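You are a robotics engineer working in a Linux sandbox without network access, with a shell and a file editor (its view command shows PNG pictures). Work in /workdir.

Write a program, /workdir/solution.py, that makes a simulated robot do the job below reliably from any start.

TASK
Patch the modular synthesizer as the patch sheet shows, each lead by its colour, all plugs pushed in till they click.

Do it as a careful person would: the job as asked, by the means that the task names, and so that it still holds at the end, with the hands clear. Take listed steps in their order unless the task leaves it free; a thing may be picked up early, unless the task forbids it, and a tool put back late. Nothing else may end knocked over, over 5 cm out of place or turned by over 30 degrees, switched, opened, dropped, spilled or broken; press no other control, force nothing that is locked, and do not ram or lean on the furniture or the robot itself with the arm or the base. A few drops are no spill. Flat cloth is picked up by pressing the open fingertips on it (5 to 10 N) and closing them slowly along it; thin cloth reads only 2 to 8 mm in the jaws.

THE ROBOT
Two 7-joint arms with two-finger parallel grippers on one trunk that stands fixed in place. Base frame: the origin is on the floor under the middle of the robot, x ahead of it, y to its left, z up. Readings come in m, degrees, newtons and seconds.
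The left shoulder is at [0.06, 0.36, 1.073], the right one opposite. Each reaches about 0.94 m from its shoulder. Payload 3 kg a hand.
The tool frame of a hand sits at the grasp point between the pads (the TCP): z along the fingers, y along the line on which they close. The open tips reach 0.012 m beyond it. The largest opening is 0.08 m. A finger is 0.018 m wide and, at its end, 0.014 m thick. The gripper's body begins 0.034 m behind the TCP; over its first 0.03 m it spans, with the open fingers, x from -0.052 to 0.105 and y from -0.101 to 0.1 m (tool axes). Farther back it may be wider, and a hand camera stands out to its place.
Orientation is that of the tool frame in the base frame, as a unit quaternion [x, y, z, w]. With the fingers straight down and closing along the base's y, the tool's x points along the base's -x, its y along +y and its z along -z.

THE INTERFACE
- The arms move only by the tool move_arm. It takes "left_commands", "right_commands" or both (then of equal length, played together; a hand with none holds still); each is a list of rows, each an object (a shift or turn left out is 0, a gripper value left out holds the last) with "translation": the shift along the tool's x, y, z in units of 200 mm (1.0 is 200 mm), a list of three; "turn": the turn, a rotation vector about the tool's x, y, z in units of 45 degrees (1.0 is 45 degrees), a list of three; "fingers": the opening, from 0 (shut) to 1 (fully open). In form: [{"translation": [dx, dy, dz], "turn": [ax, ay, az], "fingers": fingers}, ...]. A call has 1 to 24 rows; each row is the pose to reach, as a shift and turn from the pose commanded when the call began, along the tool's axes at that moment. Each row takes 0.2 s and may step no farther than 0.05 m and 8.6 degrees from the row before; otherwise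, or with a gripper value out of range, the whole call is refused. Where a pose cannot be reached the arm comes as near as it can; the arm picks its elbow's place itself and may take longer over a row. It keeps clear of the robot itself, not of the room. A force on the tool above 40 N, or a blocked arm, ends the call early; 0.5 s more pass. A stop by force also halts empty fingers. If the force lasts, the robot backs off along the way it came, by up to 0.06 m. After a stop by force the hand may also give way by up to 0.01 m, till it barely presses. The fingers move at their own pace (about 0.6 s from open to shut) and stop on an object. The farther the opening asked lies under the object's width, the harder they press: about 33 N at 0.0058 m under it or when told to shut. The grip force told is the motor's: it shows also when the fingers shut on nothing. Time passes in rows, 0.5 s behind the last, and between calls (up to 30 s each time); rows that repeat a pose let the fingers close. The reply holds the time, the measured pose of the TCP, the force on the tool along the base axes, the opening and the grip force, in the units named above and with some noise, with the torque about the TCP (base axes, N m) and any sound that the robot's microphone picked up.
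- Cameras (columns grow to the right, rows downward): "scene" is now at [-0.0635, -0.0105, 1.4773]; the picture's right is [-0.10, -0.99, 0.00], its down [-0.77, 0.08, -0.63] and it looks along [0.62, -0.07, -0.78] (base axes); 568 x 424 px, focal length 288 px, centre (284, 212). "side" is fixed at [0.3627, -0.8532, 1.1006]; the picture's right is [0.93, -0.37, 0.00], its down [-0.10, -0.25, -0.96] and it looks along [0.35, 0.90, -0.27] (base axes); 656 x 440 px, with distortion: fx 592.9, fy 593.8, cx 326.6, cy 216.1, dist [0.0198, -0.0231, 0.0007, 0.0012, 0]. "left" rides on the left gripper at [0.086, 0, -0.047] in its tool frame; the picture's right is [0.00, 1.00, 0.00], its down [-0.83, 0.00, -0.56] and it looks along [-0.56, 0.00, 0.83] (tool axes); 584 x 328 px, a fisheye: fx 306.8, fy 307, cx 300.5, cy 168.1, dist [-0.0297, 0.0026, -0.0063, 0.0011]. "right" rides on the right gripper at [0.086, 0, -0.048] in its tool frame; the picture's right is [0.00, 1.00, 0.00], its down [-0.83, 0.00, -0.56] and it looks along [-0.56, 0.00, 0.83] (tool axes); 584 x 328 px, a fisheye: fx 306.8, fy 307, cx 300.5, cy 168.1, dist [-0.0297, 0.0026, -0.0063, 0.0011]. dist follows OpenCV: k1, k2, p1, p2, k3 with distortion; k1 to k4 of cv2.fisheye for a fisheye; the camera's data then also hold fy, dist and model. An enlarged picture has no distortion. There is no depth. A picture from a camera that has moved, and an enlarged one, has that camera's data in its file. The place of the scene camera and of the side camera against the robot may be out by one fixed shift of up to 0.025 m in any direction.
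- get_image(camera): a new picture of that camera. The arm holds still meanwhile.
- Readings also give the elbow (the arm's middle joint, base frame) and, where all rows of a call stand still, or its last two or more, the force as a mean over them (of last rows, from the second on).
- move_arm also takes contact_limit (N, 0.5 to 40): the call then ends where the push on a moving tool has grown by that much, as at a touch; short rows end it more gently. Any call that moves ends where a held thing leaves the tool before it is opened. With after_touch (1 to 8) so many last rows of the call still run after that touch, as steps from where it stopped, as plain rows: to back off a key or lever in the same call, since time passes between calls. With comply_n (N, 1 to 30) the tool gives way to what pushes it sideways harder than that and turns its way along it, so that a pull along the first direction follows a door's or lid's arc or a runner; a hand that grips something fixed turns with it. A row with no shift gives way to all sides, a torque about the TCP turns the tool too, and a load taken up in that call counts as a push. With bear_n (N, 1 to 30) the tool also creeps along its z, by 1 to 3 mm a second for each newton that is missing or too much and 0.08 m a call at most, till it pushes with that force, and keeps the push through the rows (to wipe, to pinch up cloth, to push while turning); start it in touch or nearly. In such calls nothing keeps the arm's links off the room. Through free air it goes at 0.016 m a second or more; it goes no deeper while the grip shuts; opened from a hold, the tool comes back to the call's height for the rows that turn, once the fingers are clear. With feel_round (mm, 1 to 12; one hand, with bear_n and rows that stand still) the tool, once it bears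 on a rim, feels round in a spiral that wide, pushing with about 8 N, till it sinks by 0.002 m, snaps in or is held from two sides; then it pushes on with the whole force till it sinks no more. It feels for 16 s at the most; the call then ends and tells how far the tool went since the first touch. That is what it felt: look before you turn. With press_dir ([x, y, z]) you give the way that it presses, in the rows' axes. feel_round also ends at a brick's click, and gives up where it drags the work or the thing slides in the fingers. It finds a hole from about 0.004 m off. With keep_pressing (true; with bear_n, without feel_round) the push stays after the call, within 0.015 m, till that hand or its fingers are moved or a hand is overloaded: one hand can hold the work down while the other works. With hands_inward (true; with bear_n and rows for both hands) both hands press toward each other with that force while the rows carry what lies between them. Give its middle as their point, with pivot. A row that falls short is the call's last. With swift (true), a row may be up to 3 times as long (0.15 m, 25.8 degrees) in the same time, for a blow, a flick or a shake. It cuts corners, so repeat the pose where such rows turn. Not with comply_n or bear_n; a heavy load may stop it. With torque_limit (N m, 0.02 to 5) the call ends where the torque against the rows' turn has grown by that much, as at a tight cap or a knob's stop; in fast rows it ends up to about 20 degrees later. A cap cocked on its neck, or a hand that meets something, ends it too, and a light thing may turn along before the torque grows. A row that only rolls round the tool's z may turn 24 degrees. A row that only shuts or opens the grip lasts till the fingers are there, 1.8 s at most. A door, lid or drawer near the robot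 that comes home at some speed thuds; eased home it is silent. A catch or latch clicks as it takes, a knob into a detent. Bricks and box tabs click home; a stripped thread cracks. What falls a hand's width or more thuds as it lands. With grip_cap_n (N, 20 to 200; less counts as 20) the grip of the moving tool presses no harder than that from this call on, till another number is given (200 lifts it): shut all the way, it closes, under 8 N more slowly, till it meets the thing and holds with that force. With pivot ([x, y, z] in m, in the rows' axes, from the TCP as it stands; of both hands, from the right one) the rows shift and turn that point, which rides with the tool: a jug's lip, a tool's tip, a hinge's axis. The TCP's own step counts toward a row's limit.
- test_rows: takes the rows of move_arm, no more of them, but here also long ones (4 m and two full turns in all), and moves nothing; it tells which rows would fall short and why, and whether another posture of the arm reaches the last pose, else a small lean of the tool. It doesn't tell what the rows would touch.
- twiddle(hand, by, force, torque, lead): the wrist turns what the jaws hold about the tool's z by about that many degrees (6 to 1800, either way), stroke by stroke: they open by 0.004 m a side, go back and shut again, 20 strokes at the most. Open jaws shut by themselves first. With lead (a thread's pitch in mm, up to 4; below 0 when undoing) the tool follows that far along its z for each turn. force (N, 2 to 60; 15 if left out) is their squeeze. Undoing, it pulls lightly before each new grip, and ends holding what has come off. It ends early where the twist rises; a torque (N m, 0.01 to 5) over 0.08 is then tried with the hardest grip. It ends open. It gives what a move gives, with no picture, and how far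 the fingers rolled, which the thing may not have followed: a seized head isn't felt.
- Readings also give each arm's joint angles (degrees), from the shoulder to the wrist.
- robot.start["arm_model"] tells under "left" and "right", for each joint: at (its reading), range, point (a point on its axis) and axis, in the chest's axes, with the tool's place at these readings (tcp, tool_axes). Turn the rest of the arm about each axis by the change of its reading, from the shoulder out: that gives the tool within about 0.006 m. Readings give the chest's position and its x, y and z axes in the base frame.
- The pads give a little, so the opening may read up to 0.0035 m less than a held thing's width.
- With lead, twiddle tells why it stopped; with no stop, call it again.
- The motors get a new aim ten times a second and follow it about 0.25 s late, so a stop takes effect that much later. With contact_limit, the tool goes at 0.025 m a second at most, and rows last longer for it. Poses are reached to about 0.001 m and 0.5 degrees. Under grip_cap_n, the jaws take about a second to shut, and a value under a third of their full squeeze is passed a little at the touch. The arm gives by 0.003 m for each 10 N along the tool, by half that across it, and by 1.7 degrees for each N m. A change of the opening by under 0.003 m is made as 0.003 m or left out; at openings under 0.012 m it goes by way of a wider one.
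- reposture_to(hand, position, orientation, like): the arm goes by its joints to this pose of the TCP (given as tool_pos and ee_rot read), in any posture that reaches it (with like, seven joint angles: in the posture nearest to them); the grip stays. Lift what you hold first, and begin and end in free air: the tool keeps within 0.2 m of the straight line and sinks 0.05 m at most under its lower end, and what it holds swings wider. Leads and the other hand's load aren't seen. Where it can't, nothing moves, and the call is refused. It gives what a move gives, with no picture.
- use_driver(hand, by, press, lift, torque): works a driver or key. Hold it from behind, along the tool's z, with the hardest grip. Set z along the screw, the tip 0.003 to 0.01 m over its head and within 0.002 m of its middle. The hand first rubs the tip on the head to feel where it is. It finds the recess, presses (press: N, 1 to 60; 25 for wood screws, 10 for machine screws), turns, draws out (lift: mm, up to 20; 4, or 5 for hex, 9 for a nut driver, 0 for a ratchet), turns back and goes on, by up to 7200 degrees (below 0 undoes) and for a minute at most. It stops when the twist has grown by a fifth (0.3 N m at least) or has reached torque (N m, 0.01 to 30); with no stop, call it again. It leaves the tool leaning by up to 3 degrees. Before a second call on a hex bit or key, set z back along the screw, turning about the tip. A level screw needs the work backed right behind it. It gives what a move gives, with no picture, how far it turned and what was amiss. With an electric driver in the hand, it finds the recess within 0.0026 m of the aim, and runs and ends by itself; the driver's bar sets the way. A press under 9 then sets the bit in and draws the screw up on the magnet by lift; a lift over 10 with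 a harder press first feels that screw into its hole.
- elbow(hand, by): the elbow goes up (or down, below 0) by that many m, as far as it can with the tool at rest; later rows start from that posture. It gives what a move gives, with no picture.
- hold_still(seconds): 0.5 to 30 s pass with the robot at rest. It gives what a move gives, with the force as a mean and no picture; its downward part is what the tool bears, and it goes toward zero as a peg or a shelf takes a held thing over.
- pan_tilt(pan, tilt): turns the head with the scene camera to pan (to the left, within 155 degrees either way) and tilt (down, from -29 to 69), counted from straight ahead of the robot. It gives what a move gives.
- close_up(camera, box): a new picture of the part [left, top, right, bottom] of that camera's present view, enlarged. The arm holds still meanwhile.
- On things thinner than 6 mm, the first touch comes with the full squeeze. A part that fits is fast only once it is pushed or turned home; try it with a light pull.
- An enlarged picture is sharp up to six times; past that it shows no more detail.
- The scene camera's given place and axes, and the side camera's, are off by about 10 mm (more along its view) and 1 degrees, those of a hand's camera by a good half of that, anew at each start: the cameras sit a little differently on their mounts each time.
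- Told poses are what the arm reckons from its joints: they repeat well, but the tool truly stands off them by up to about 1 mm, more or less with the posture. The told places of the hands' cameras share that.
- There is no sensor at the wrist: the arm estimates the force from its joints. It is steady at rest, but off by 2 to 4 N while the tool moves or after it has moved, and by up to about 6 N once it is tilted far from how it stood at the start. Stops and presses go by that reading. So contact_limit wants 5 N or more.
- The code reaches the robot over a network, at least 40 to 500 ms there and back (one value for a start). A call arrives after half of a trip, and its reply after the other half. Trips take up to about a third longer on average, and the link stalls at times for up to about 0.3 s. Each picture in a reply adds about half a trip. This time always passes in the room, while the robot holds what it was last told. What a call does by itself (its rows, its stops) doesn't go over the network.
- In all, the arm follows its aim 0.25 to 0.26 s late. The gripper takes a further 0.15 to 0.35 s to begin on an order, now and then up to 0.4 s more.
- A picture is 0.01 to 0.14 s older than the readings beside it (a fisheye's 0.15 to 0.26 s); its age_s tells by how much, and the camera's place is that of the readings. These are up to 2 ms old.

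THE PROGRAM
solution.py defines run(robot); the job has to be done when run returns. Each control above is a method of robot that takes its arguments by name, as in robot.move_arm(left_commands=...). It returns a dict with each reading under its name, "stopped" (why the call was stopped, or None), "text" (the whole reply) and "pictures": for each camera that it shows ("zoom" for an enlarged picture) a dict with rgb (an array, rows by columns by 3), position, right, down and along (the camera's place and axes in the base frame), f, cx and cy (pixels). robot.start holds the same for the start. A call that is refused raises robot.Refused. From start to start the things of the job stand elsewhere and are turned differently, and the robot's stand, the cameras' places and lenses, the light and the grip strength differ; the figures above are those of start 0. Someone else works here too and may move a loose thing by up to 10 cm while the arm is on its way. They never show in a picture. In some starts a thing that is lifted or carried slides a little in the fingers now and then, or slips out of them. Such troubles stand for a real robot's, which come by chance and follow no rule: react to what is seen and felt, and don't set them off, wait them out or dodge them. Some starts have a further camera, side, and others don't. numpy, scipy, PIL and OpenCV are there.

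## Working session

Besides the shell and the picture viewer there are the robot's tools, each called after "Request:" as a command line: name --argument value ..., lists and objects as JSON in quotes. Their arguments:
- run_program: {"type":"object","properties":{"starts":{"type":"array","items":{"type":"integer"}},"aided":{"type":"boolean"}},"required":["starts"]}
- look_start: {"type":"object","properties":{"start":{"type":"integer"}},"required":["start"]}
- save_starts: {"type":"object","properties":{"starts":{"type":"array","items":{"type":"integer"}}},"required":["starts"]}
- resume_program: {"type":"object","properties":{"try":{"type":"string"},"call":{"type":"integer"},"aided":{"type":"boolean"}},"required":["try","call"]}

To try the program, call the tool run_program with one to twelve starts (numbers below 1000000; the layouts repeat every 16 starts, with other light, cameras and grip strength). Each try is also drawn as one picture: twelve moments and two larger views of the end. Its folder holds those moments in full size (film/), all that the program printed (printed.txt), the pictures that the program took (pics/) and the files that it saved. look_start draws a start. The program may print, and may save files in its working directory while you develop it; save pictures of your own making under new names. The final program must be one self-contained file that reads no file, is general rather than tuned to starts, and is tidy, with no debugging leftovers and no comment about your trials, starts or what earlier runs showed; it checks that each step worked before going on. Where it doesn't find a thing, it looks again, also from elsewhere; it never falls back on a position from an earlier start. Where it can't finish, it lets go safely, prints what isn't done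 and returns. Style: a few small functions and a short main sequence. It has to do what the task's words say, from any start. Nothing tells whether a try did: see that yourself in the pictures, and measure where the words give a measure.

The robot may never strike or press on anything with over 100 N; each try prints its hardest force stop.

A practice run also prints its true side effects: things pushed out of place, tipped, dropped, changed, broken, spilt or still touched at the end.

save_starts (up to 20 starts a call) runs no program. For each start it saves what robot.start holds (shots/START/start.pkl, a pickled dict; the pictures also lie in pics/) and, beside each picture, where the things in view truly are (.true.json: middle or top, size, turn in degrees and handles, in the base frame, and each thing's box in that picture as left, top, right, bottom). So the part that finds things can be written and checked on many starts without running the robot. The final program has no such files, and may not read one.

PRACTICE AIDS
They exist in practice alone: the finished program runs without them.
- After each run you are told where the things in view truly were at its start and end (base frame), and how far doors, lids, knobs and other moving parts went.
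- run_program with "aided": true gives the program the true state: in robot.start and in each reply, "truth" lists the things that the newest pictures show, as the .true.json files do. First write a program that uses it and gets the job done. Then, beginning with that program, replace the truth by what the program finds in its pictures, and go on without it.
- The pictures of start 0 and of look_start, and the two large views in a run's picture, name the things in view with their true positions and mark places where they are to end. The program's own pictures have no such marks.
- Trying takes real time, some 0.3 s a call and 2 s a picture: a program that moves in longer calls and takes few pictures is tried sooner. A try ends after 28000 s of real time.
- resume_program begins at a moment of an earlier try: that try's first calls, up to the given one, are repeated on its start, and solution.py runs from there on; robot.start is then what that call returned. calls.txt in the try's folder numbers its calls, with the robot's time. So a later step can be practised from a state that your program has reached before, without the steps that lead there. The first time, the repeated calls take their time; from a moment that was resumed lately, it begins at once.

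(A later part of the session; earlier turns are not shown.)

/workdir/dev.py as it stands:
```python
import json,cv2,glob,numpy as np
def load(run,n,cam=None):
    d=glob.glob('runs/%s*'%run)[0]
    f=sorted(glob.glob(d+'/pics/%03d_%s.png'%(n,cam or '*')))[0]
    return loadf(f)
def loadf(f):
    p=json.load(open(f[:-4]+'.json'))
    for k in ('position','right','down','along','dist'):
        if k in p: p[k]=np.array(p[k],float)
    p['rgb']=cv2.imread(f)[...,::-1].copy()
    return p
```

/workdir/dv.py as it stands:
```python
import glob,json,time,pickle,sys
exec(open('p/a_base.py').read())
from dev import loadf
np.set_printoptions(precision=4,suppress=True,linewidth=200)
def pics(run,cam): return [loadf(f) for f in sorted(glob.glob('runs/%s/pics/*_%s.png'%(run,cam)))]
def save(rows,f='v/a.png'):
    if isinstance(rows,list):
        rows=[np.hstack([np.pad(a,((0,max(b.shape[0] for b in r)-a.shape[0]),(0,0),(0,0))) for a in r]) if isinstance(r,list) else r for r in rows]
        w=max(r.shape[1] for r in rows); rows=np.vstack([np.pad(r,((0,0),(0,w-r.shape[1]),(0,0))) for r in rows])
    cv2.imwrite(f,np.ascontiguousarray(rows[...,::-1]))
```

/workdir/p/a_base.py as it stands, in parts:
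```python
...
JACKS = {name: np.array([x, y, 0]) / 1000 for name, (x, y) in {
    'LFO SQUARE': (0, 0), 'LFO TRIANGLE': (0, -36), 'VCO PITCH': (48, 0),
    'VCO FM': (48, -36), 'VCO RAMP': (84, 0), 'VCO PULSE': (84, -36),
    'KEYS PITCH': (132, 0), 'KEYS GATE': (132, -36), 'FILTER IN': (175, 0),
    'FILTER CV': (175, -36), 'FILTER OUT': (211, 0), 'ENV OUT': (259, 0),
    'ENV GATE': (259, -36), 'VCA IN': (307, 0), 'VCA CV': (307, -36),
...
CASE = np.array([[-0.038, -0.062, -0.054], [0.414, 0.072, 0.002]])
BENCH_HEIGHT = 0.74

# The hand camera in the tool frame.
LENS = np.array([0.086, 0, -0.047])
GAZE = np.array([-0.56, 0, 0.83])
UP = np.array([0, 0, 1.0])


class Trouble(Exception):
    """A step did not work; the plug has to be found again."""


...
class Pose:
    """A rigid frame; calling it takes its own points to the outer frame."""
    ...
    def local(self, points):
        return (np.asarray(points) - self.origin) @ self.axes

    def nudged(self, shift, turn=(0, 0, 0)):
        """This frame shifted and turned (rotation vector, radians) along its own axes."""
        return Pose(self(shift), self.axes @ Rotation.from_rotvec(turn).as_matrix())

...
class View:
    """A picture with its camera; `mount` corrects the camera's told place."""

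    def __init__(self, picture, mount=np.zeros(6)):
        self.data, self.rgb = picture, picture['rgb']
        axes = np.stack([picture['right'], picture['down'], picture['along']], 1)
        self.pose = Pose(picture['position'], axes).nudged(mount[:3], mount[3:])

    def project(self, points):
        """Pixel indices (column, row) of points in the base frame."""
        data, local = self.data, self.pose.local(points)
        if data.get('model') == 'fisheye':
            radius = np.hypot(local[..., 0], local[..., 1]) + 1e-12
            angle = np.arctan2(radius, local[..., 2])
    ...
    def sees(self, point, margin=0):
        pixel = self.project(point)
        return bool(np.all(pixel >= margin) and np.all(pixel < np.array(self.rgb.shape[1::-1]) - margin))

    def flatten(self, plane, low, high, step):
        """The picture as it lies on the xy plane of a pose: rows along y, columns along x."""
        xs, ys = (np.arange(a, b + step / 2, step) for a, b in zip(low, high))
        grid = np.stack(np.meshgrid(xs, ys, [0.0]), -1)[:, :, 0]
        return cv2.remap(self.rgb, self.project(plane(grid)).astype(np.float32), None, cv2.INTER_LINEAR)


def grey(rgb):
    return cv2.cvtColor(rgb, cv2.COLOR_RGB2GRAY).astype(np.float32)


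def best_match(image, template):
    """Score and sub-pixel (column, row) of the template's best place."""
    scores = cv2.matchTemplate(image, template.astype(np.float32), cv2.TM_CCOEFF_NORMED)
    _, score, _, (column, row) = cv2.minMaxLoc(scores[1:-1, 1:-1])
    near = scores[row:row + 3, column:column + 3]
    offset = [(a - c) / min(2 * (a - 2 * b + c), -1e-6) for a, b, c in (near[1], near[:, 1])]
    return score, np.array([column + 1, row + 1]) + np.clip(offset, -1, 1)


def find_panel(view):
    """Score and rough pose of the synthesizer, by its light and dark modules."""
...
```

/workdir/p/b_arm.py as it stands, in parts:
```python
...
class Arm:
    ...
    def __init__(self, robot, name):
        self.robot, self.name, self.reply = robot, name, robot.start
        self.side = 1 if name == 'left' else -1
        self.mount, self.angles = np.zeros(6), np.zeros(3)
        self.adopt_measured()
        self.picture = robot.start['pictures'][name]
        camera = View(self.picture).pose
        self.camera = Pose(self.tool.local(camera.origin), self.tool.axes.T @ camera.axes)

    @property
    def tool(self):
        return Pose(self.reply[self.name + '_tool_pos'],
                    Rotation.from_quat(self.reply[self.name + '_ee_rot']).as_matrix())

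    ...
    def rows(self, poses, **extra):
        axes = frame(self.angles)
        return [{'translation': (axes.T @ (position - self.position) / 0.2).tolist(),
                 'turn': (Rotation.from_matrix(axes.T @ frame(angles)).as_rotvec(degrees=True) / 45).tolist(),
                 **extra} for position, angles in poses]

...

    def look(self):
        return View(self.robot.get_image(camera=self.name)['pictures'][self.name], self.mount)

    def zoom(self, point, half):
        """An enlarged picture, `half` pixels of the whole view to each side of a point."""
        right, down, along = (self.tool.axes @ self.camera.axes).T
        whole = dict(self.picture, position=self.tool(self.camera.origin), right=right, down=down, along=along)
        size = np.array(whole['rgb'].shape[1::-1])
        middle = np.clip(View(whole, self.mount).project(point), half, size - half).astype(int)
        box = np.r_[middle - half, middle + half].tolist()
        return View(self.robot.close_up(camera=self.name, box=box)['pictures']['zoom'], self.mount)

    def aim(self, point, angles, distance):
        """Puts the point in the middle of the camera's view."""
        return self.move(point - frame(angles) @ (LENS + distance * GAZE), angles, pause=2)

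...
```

View /workdir/v/a.png

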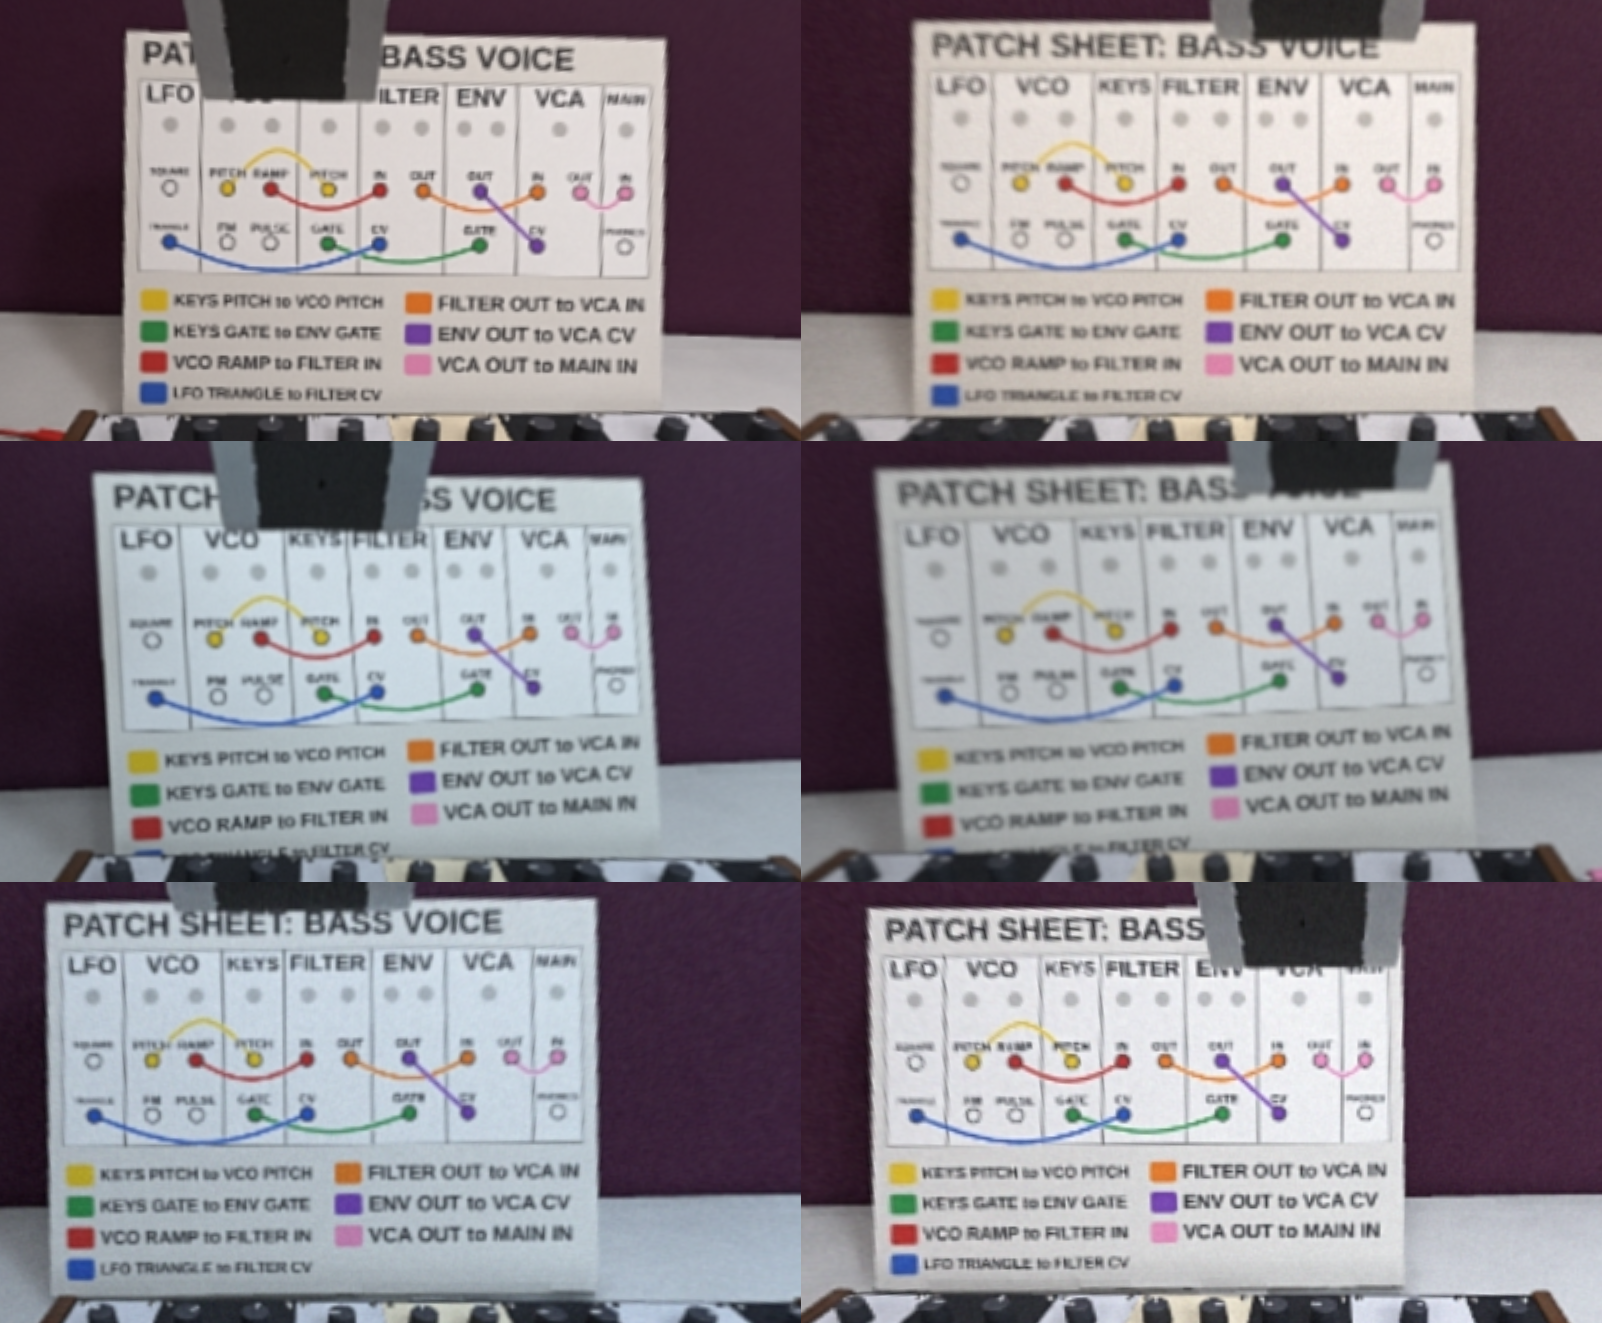

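```bash
cd /workdir && python3 - <<'EOF'
s=open('p/a_base.py').read()
s=s.replace('''    """A picture with its camera; `mount` corrects the camera's told place."""

    def __init__(self, picture, mount=np.zeros(6)):
        self.data, self.rgb = picture, picture['rgb']
''','''    """A picture with its camera; `mount` corrects its told place, `gains` its colour cast."""

    def __init__(self, picture, mount=np.zeros(6), gains=1):
        self.data, self.rgb = picture, (picture['rgb'] * np.float32(gains) / 255).astype(np.float32)
''')
s=s.replace('''    def flatten(self, plane, low, high, step):
        """The picture as it lies on the xy plane of a pose: rows along y, columns along x."""
''','''    def flatten(self, plane, low, high, step, image=None):
        """The picture as it lies on the xy plane of a pose: rows along y, columns along x."""
''')
s=s.replace("return cv2.remap(self.rgb, self.project(plane(grid)).astype(np.float32), None, cv2.INTER_LINEAR)","return sample(self.rgb if image is None else image, self.project(plane(grid)))")
s=s.replace('''def grey(rgb):
    return cv2.cvtColor(rgb, cv2.COLOR_RGB2GRAY).astype(np.float32)
''','''def sample(image, pixels):
    return cv2.remap(image, pixels.astype(np.float32), None, cv2.INTER_LINEAR)


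def grey(rgb):
    return cv2.cvtColor(rgb, cv2.COLOR_RGB2GRAY)
''')
s=s.replace('''BENCH_HEIGHT = 0.74
''','''BENCH_HEIGHT = 0.74

# The sheet in its own frame: origin at its lower left corner, x to the right, y up its face.
SHEET_SIZE = np.array([0.40, 0.305])
DIAGRAM = {name: np.array([0.033, 0.188]) + place[:2] * [0.9, 1.125] for name, place in JACKS.items()}

# Hue, its tolerance, saturation and least brightness of the leads.
COLOURS = {'yellow': (47, 11, 0.75, 0.2), 'green': (134, 30, 0.55, 0.1), 'red': (1, 11, 0.7, 0.12),
           'blue': (223, 22, 0.67, 0.1), 'orange': (24, 11, 0.75, 0.25), 'purple': (269, 22, 0.53, 0.1),
           'pink': (330, 19, 0.35, 0.33)}
''')
open('p/a_base.py','w').write(s)
s=open('p/b_arm.py').read()
s=s.replace("self.mount, self.angles = np.zeros(6), np.zeros(3)","self.mount, self.gains, self.angles = np.zeros(6), 1, np.zeros(3)")
s=s.replace("['pictures'][self.name], self.mount)","['pictures'][self.name], self.mount, self.gains)").replace("['pictures']['zoom'], self.mount)","['pictures']['zoom'], self.mount, self.gains)")
open('p/b_arm.py','w').write(s)
EOF
cat > p/a_vis.py <<'EOF'


def white_balance(view):
    """Gains that make the bench, the largest bright and nearly colourless thing, grey."""
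    _, saturation, value = cv2.split(cv2.cvtColor(view.rgb, cv2.COLOR_RGB2HSV))
    bench = np.median(view.rgb[(saturation < 0.2) & (value > 0.3)], 0)
    return bench.mean() / bench


def tint(rgb, colour):
    """For each pixel, from 0 to 1, how surely it has a lead's colour."""
    hue, saturation, value = cv2.split(cv2.cvtColor(rgb, cv2.COLOR_RGB2HSV))
    middle, tolerance, full, darkest = COLOURS[colour]
    off = np.abs((hue - middle + 180) % 360 - 180)
    margins = [(tolerance - off) / 4, (saturation / full - 0.5) / 0.3, (value - darkest) / 0.06]
    return np.clip(np.min(margins, 0) + 0.5, 0, 1).astype(np.float32)


def spot_jacks(view, panel, reach, names=JACKS):
    """Pixels of the empty jacks that show within `reach` of where they should be."""
    step, half = 0.00015, 0.0027
    radius = np.hypot(*np.meshgrid(*[np.arange(-half, half + step / 2, step)] * 2))
    template = cv2.GaussianBlur(np.interp(radius, [0.0017, 0.0019, 0.0025, 0.0028], [0, 1, 1, 0.55]), (0, 0), 1.5)
    found = {}
    for name in names:
        if view.sees(panel(JACKS[name]), 20):
            low = JACKS[name][:2] - reach - half
            score, place = best_match(grey(view.flatten(panel, low, low + 2 * (reach + half), step)), template)
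            if score > 0.75:
                found[name] = view.project(panel([*(low + half + place * step), 0]))
    return found


def jack_errors(view, panel, spotted):
    """How far, in mm across the line of sight, the spotted jacks are from their places."""
    places = panel(np.reshape([JACKS[name] for name in spotted], (-1, 3)))
    scale = 1000 * view.pose.local(places)[:, 2:] / view.data['f']
    return (view.project(places) - np.reshape(list(spotted.values()), (-1, 2))) * scale


def calibrate(pictures, panel):
    """Each camera's mount and the panel's pose, from enlarged pictures of the jacks."""
    def unpack(x):
        return x[:12].reshape(2, 6), panel.nudged(x[12:15], [0, 0, x[15]])

    def errors(x):
        mounts, pose = unpack(x)
        return np.concatenate([jack_errors(view.mounted(mounts[hand]), pose, spotted).ravel()
                               for hand, view, spotted in seen] + [0.1 * x[:12] / np.repeat([0.005, 0.01] * 2, 3)])

    x = np.zeros(16)
    for reach, slack in ((0.016, 3), (0.005, 1), (0.002, 0.3)):
        mounts, pose = unpack(x)
        seen = [(hand, view, spot_jacks(view.mounted(mounts[hand]), pose, reach)) for hand, view in pictures]
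        fit = least_squares(errors, x, x_scale=0.01, loss='cauchy', f_scale=slack)
        x = fit.x
    return (*unpack(x), [len(spotted) for _, _, spotted in seen], fit.fun)


def read_sheet(view, panel):
    """The sheet's pose and, for each colour, the two jacks that its diagram marks (or None)."""
    step, low, high = 0.0015, np.array([-0.15, 0.1]), np.array([0.5, 0.27])
    corner = np.min(list(DIAGRAM.values()), 0) - 0.012
    template = np.zeros(np.int32((np.max(list(DIAGRAM.values()), 0) + 0.012 - corner) / step)[::-1], np.float32)
    for place in DIAGRAM.values():
        cv2.circle(template, np.rint((place - corner) / step).astype(int).tolist(), 4, 1, -1)
    tints = {colour: tint(view.rgb, colour) for colour in COLOURS}
    coloured, found = np.max(list(tints.values()), 0), []
    for distance in np.arange(0.08, 0.2, 0.015):
        for turn in np.radians(np.arange(-16, 17, 2)):
            plane = panel.nudged([0.19, distance, CASE[0, 2]], [0, 0, turn]).nudged([-0.19, 0, 0], [np.pi / 3, 0, 0])
            score, place = best_match(view.flatten(plane, low, high, step, coloured), template)
            found.append((score, plane.nudged([*(low + place * step - corner), 0])))
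    sheet = max(found, key=lambda item: item[0])[1]
    patch = {}
    for name, place in DIAGRAM.items():
        share = {colour: view.flatten(sheet, place - 0.003, place + 0.003, 0.001, tints[colour]).mean()
                 for colour in COLOURS}
        if max(share.values()) > 0.4:
            patch.setdefault(max(share, key=share.get), []).append(name)
    complete = len(patch) == len(COLOURS) and all(len(ends) == 2 for ends in patch.values())
    return sheet, patch if complete else None
EOF
python3 - <<'EOF'
s=open('/workdir/p/a_base.py').read()
s=s.replace('''    """A picture with its camera; `mount` corrects its told place, `gains` its colour cast."""

    def __init__(self, picture, mount=np.zeros(6), gains=1):
        self.data, self.rgb = picture, (picture['rgb'] * np.float32(gains) / 255).astype(np.float32)
        axes = np.stack([picture['right'], picture['down'], picture['along']], 1)
        self.pose = Pose(picture['position'], axes).nudged(mount[:3], mount[3:])
''','''    """A picture (colours from 0 to 1) with the pose and the lens of its camera."""

    def __init__(self, rgb, pose, data):
        self.rgb, self.pose, self.data = rgb, pose, data

    @classmethod
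    def of(cls, picture, gains=1):
        axes = np.stack([picture['right'], picture['down'], picture['along']], 1)
        return cls(np.float32(picture['rgb'] * (gains / 255)), Pose(picture['position'], axes), picture)

    def mounted(self, error):
        """The same view with the camera's told pose corrected by a shift and a turn."""
        return View(self.rgb, self.pose.nudged(error[:3], error[3:]), self.data)
''')
open('/workdir/p/a_base.py','w').write(s)
s=open('/workdir/p/b_arm.py').read()
s=s.replace('''        self.picture = robot.start['pictures'][name]
        camera = View(self.picture).pose
        self.camera = Pose(self.tool.local(camera.origin), self.tool.axes.T @ camera.axes)
''','''        self.first_view = View.of(robot.start['pictures'][name])
        camera = self.first_view.pose
        self.camera = Pose(self.tool.local(camera.origin), self.tool.axes.T @ camera.axes)
''')
i=s.index("    def look(self):"); j=s.index("    def aim(self")
s=s[:i]+'''    def look(self):
        picture = self.robot.get_image(camera=self.name)['pictures'][self.name]
        return View.of(picture, self.gains).mounted(self.mount)

    def zoom(self, point, half):
        """An enlarged picture, `half` pixels of the whole view to each side of a point."""
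        camera = Pose(self.tool(self.camera.origin), self.tool.axes @ self.camera.axes)
        whole = View(self.first_view.rgb, camera, self.first_view.data).mounted(self.mount)
        middle = np.clip(whole.project(point), half, np.array(whole.rgb.shape[1::-1]) - half).astype(int)
        reply = self.robot.close_up(camera=self.name, box=np.r_[middle - half, middle + half].tolist())
        return View.of(reply['pictures']['zoom'], self.gains).mounted(self.mount)

'''+s[j:]
open('/workdir/p/b_arm.py','w').write(s)
s=open('/workdir/dv.py').read()
s=s.replace("exec(open('p/a_base.py').read())","for _f in sorted(glob.glob('p/a_*.py')): exec(compile(open(_f).read(),_f,'exec'))")
s=s.replace("    cv2.imwrite(f,np.ascontiguousarray(rows[...,::-1]))","    if rows.dtype!=np.uint8: rows=np.uint8(np.clip(rows,0,1)*255)\n    cv2.imwrite(f,np.ascontiguousarray(rows[...,::-1]))")
open('/workdir/dv.py','w').write(s)
EOF
cat > t6.py <<'EOF'
from dv import *
for run in (0,2,4,5,9,12):
    run='010_start%d'%run
    for i,cam in enumerate(('left','right')):
        ps=pics(run,cam); v=View.of(ps[1]); sc,P=find_panel(v); g=white_balance(v)
        t=time.time(); S,patch=read_sheet(View.of(ps[2],g),P)
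        z=View.of(pics(run,'zoom')[i]); sp=spot_jacks(z,P,0.016)
        print(run,cam,g.round(2),P.local(S.origin).round(3),round(S.heading-P.heading),patch and hash(str(sorted(patch.items())))%1000,round(time.time()-t,1),len(sp),jack_errors(z,P,sp).round(0).astype(int).tolist())
print(patch)
EOF
python3 t6.py
```

```text
010_start0 left [0.97 1.01 1.03] [-0.03   0.132 -0.055] -2 352 0.9 10 [[11, 1], [10, 0], [11, 0], [9, 0], [10, -1], [8, 0], [9, -1], [6, 0], [7, -1], [5, 0]]
010_start0 right [0.98 1.01 1.02] [-0.024  0.113 -0.048] 0 352 0.7 9 [[-1, -2], [1, -3], [3, -3], [3, -2], [4, -4], [5, -3], [5, -4], [5, -5], [6, -4]]
010_start2 left [1.07 1.   0.94] [-0.076  0.121 -0.046] 2 352 0.7 0 []
010_start2 right [1.02 1.01 0.97] [-0.069  0.134 -0.049] 2 352 0.8 5 [[-4, 1], [-4, 1], [-4, 1], [-3, 1], [-3, 1]]
010_start4 left [0.99 1.   1.01] [0.108 0.212 0.001] 14 None 0.8 0 []
010_start4 right [0.99 1.   1.02] [-0.02   0.099 -0.06 ] 2 352 0.8 9 [[0, -3], [-2, -3], [-5, -3], [-4, -5], [-7, -4], [-7, -5], [-9, -4], [-11, -4], [-12, -6]]
010_start5 left [0.95 1.01 1.05] [ 0.021  0.131 -0.049] -6 352 0.9 0 []
010_start5 right [1.   0.99 1.01] [ 0.028  0.154 -0.059] -6 352 0.8 9 [[-1, -5], [-1, -5], [-2, -5], [-2, -6], [-3, -5], [-3, -6], [-3, -5], [-4, -5], [-4, -6]]
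010_start9 left [1. 1. 1.] [ 0.094  0.187 -0.011] 14 None 0.9 6 [[-10, 0], [-8, -1], [-6, -1], [-4, -2], [-3, -2], [-1, -3]]
010_start9 right [1.01 1.   0.99] [-0.039  0.083 -0.049] 0 None 0.8 8 [[3, 3], [3, 3], [4, 3], [4, 3], [4, 3], [4, 3], [3, 3], [4, 3]]
010_start12 left [1.06 1.   0.95] [-0.021  0.087 -0.055] 6 352 0.8 11 [[0, -6], [-1, -6], [0, -5], [-1, -5], [0, -4], [-1, -5], [0, -4], [-1, -4], [0, -3], [0, -3], [0, -3]]
010_start12 right [1.03 1.   0.97] [-0.014  0.084 -0.05 ] 8 352 1.1 10 [[-6, -3], [-6, -3], [-6, -3], [-6, -3], [-6, -3], [-5, -4], [-6, -3], [-5, -4], [-4, -4], [-4, -3]]
{'blue': ['LFO TRIANGLE', 'FILTER CV'], 'yellow': ['VCO PITCH', 'KEYS PITCH'], 'red': ['VCO RAMP', 'FILTER IN'], 'green': ['KEYS GATE', 'ENV GATE'], 'orange': ['FILTER OUT', 'VCA IN'], 'purple': ['ENV OUT', 'VCA CV'], 'pink': ['VCA OUT', 'MAIN IN']}
```

```bash
cd /workdir && cat > t6.py <<'EOF'
from dv import *
rows=[]
for run,i in ((4,0),(9,0),(9,1)):
    run='010_start%d'%run; cam=('left','right')[i]
    ps=pics(run,cam); v=View.of(ps[1]); sc,P=find_panel(v); g=white_balance(v); v=View.of(ps[2],g)
    S=P.nudged([0,0.125,-0.054],[np.radians(60),0,0])
    t=np.max([tint(v.rgb,c) for c in COLOURS],0)
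    rows.append([v.flatten(S,[-0.12,0.1],[0.48,0.27],0.001)[::-1],np.dstack([v.flatten(S,[-0.12,0.1],[0.48,0.27],0.001,t)[::-1]]*3)])
r=[]
for run in(2,4,5):
    z=View.of(pics('010_start%d'%run,'zoom')[0]); r.append(cv2.resize(z.rgb[210:330,200:360],None,fx=2.5,fy=2.5,interpolation=cv2.INTER_CUBIC))
save(rows+[r])
EOF
python3 t6.py
```

```text
(no output)
```

View /workdir/v/a.png

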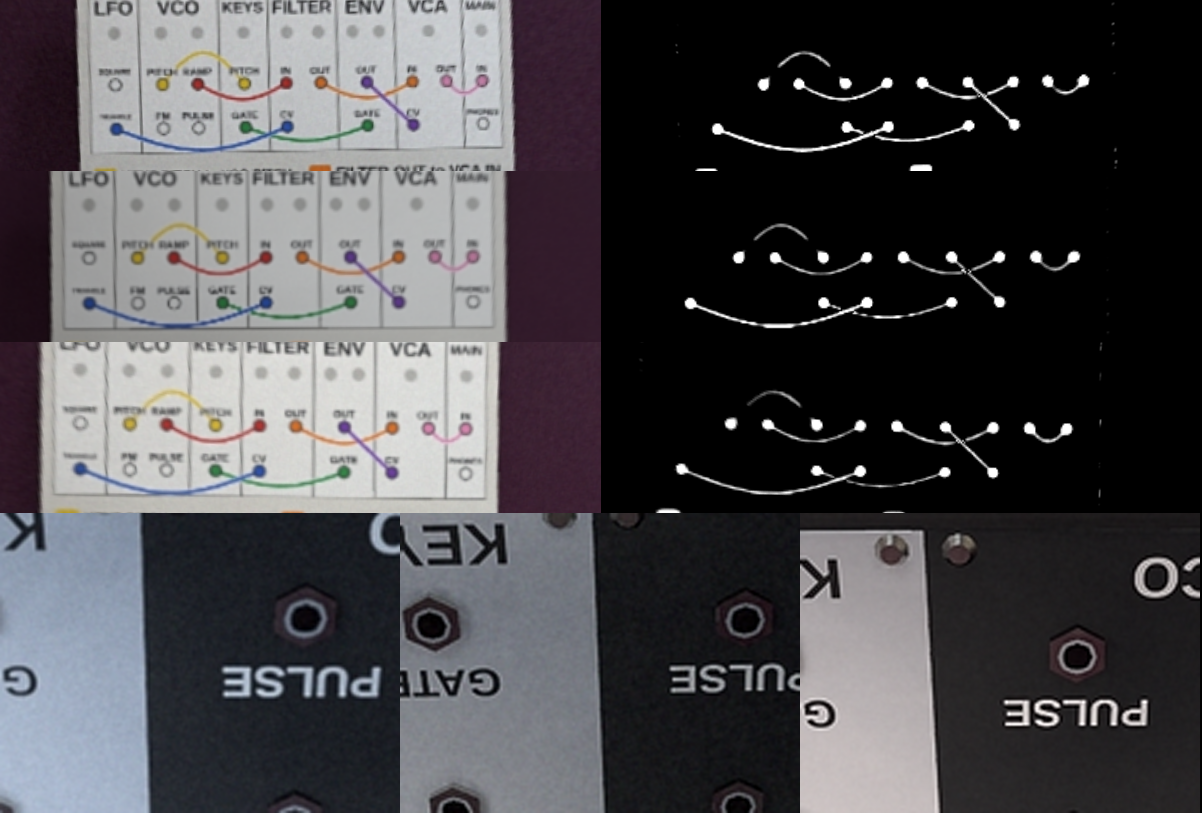

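```bash
cd /workdir && python3 - <<'EOF'
s=open('/workdir/p/a_vis.py').read()
s=s.replace("np.interp(radius, [0.0017, 0.0019, 0.0025, 0.0028], [0, 1, 1, 0.55])","np.interp(radius, [0.0017, 0.0018, 0.0023, 0.0024], [0, 1, 1, 0.3])").replace("score > 0.75","score > 0.65")
s=s.replace("np.arange(0.08, 0.2, 0.015)","np.arange(0.06, 0.2, 0.012)")
s=s.replace("score, place = best_match(view.flatten(plane, low, high, step, coloured), template)","dots = cv2.morphologyEx(view.flatten(plane, low, high, step, coloured), cv2.MORPH_OPEN, np.ones((4, 4)))\n            score, place = best_match(dots, template - template.mean(), cv2.TM_CCORR)")
s=s.replace("np.ones((4, 4))","np.ones((3, 3))")
open('/workdir/p/a_vis.py','w').write(s)
s=open('/workdir/p/a_base.py').read()
s=s.replace("def best_match(image, template):","def best_match(image, template, method=cv2.TM_CCOEFF_NORMED):").replace("template.astype(np.float32), cv2.TM_CCOEFF_NORMED)","template.astype(np.float32), method)")
open('/workdir/p/a_base.py','w').write(s)
EOF
cat > t6.py <<'EOF'
from dv import *
import builtins
_bm=best_match; SC=[]
import dv
def bm(*a):
    r=_bm(*a); SC.append(r[0]); return r
dv.best_match=bm
for run in (0,2,4,5,9,12):
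    run='010_start%d'%run
    for i,cam in enumerate(('left','right')):
        ps=pics(run,cam); v=View.of(ps[1]); sc,P=find_panel(v); g=white_balance(v)
        t=time.time(); S,patch=read_sheet(View.of(ps[2],g),P); SC.clear()
        z=View.of(pics(run,'zoom')[i]); sp=spot_jacks(z,P,0.016)
        print(run,cam,P.local(S.origin).round(3),round(S.heading-P.heading),patch and hash(str(sorted(patch.items())))%1000,round(time.time()-t,1),len(sp),np.round(SC,2),jack_errors(z,P,sp).std(0).round(1))
EOF
python3 t6.py
```

```text
010_start0 left [-0.029  0.138 -0.056] -2 334 1.4 1 [0.48 0.72 0.47 0.49 0.51 0.51 0.46 0.54 0.49 0.56] [0. 0.]
010_start0 right [-0.024  0.112 -0.048] 0 334 1.5 3 [0.55 0.46 0.82 0.67 0.47 0.43 0.48 0.49 0.83] [0.9 0.9]
010_start2 left [-0.077  0.116 -0.045] 2 334 1.0 1 [0.48 0.41 0.7  0.45 0.48 0.56 0.43 0.45 0.48 0.41] [0. 0.]
010_start2 right [-0.07   0.137 -0.05 ] 2 334 1.1 3 [0.45 0.41 0.84 0.69 0.44 0.45 0.47 0.47 0.85] [0.9 0.3]
010_start4 left [-0.024  0.091 -0.05 ] 2 334 1.1 1 [0.46 0.46 0.75 0.43 0.46 0.52 0.41 0.5  0.45 0.4  0.41] [0. 0.]
010_start4 right [-0.022  0.108 -0.062] 2 334 1.6 9 [0.68 0.67 0.7  0.7  0.68 0.69 0.69 0.72 0.69] [3.6 1.2]
010_start5 left [ 0.02   0.129 -0.048] -6 334 1.4 1 [0.45 0.45 0.75 0.43 0.47 0.54 0.47 0.39 0.44 0.45] [0. 0.]
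010_start5 right [ 0.026  0.153 -0.058] -8 334 1.6 1 [0.57 0.55 0.72 0.47 0.54 0.5  0.54 0.55 0.48] [0. 0.]
010_start9 left [-0.045  0.067 -0.048] 2 334 1.4 1 [0.48 0.47 0.72 0.43 0.46 0.56 0.39 0.39 0.46 0.4  0.43] [0. 0.]
010_start9 right [-0.037  0.076 -0.047] 0 334 1.5 3 [0.45 0.82 0.67 0.47 0.47 0.51 0.54 0.8 ] [0.9 0.4]
010_start12 left [-0.02   0.096 -0.057] 6 334 1.5 0 [0.5  0.46 0.52 0.48 0.5  0.5  0.49 0.43 0.5  0.45 0.52] [nan nan]
010_start12 right [-0.014  0.082 -0.05 ] 8 334 1.6 2 [0.58 0.59 0.57 0.74 0.61 0.55 0.52 0.56 0.55 0.8 ] [0.3 0.6]
numpy/_core/_methods.py:222: RuntimeWarning: Degrees of freedom <= 0 for slice
  ret = _var(a, axis=axis, dtype=dtype, out=out, ddof=ddof,
numpy/_core/_methods.py:180: RuntimeWarning: invalid value encountered in divide
  arrmean = um.true_divide(arrmean, div, out=arrmean,
numpy/_core/_methods.py:211: RuntimeWarning: invalid value encountered in divide
  ret = um.true_divide(
```

```bash
cd /workdir && cat > t6.py <<'EOF'
from dv import *
r=[]
for run,i,name in ((5,0,'VCO PULSE'),(5,0,'KEYS GATE'),(2,1,'VCA CV'),(2,1,'ENV GATE'),(4,1,'ENV GATE')):
    run='010_start%d'%run; cam=('left','right')[i]
    sc,P=find_panel(View.of(pics(run,cam)[1])); z=View.of(pics(run,'zoom')[i])
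    im=grey(z.flatten(P,JACKS[name][:2]-0.02,JACKS[name][:2]+0.02,0.0001))
    rad=np.hypot(*np.meshgrid(*[np.arange(-30,31)*0.1]*2))
    s,pl=best_match(im,np.interp(rad,[1.9,2.1,2.7,2.9],[0,1,1,.4]))
    c=np.rint(pl+30).astype(int); sub=im[c[1]-55:c[1]+56,c[0]-55:c[0]+56]; rad=np.hypot(*np.meshgrid(*[np.arange(-55,56)*0.1]*2))
    print(round(s,2),[int(255*sub[np.abs(rad-x)<0.1].mean()) for x in np.arange(0.8,5,0.2)])
    r.append(np.dstack([cv2.resize(sub,None,fx=2,fy=2)]*3))
print(np.arange(0.8,5,0.2).round(1)); save([r])
EOF
python3 t6.py
```

```text
0.71 [9, 9, 9, 9, 7, 4, 14, 42, 83, 117, 119, 93, 61, 42, 39, 42, 44, 44, 40, 34, 29]
0.68 [15, 15, 15, 15, 12, 8, 16, 48, 97, 136, 138, 114, 83, 65, 61, 63, 69, 81, 99, 119, 136]
0.82 [10, 10, 10, 9, 8, 13, 34, 71, 112, 137, 128, 97, 65, 46, 41, 42, 49, 67, 95, 122, 140]
0.82 [14, 14, 14, 13, 11, 16, 37, 74, 115, 141, 132, 104, 77, 65, 63, 65, 64, 60, 52, 44, 38]
0.86 [4, 4, 7, 14, 24, 37, 51, 62, 68, 68, 63, 55, 46, 38, 32, 29, 27, 25, 23, 21, 20]
[0.8 1.  1.2 1.4 1.6 1.8 2.  2.2 2.4 2.6 2.8 3.  3.2 3.4 3.6 3.8 4.  4.2 4.4 4.6 4.8]
```

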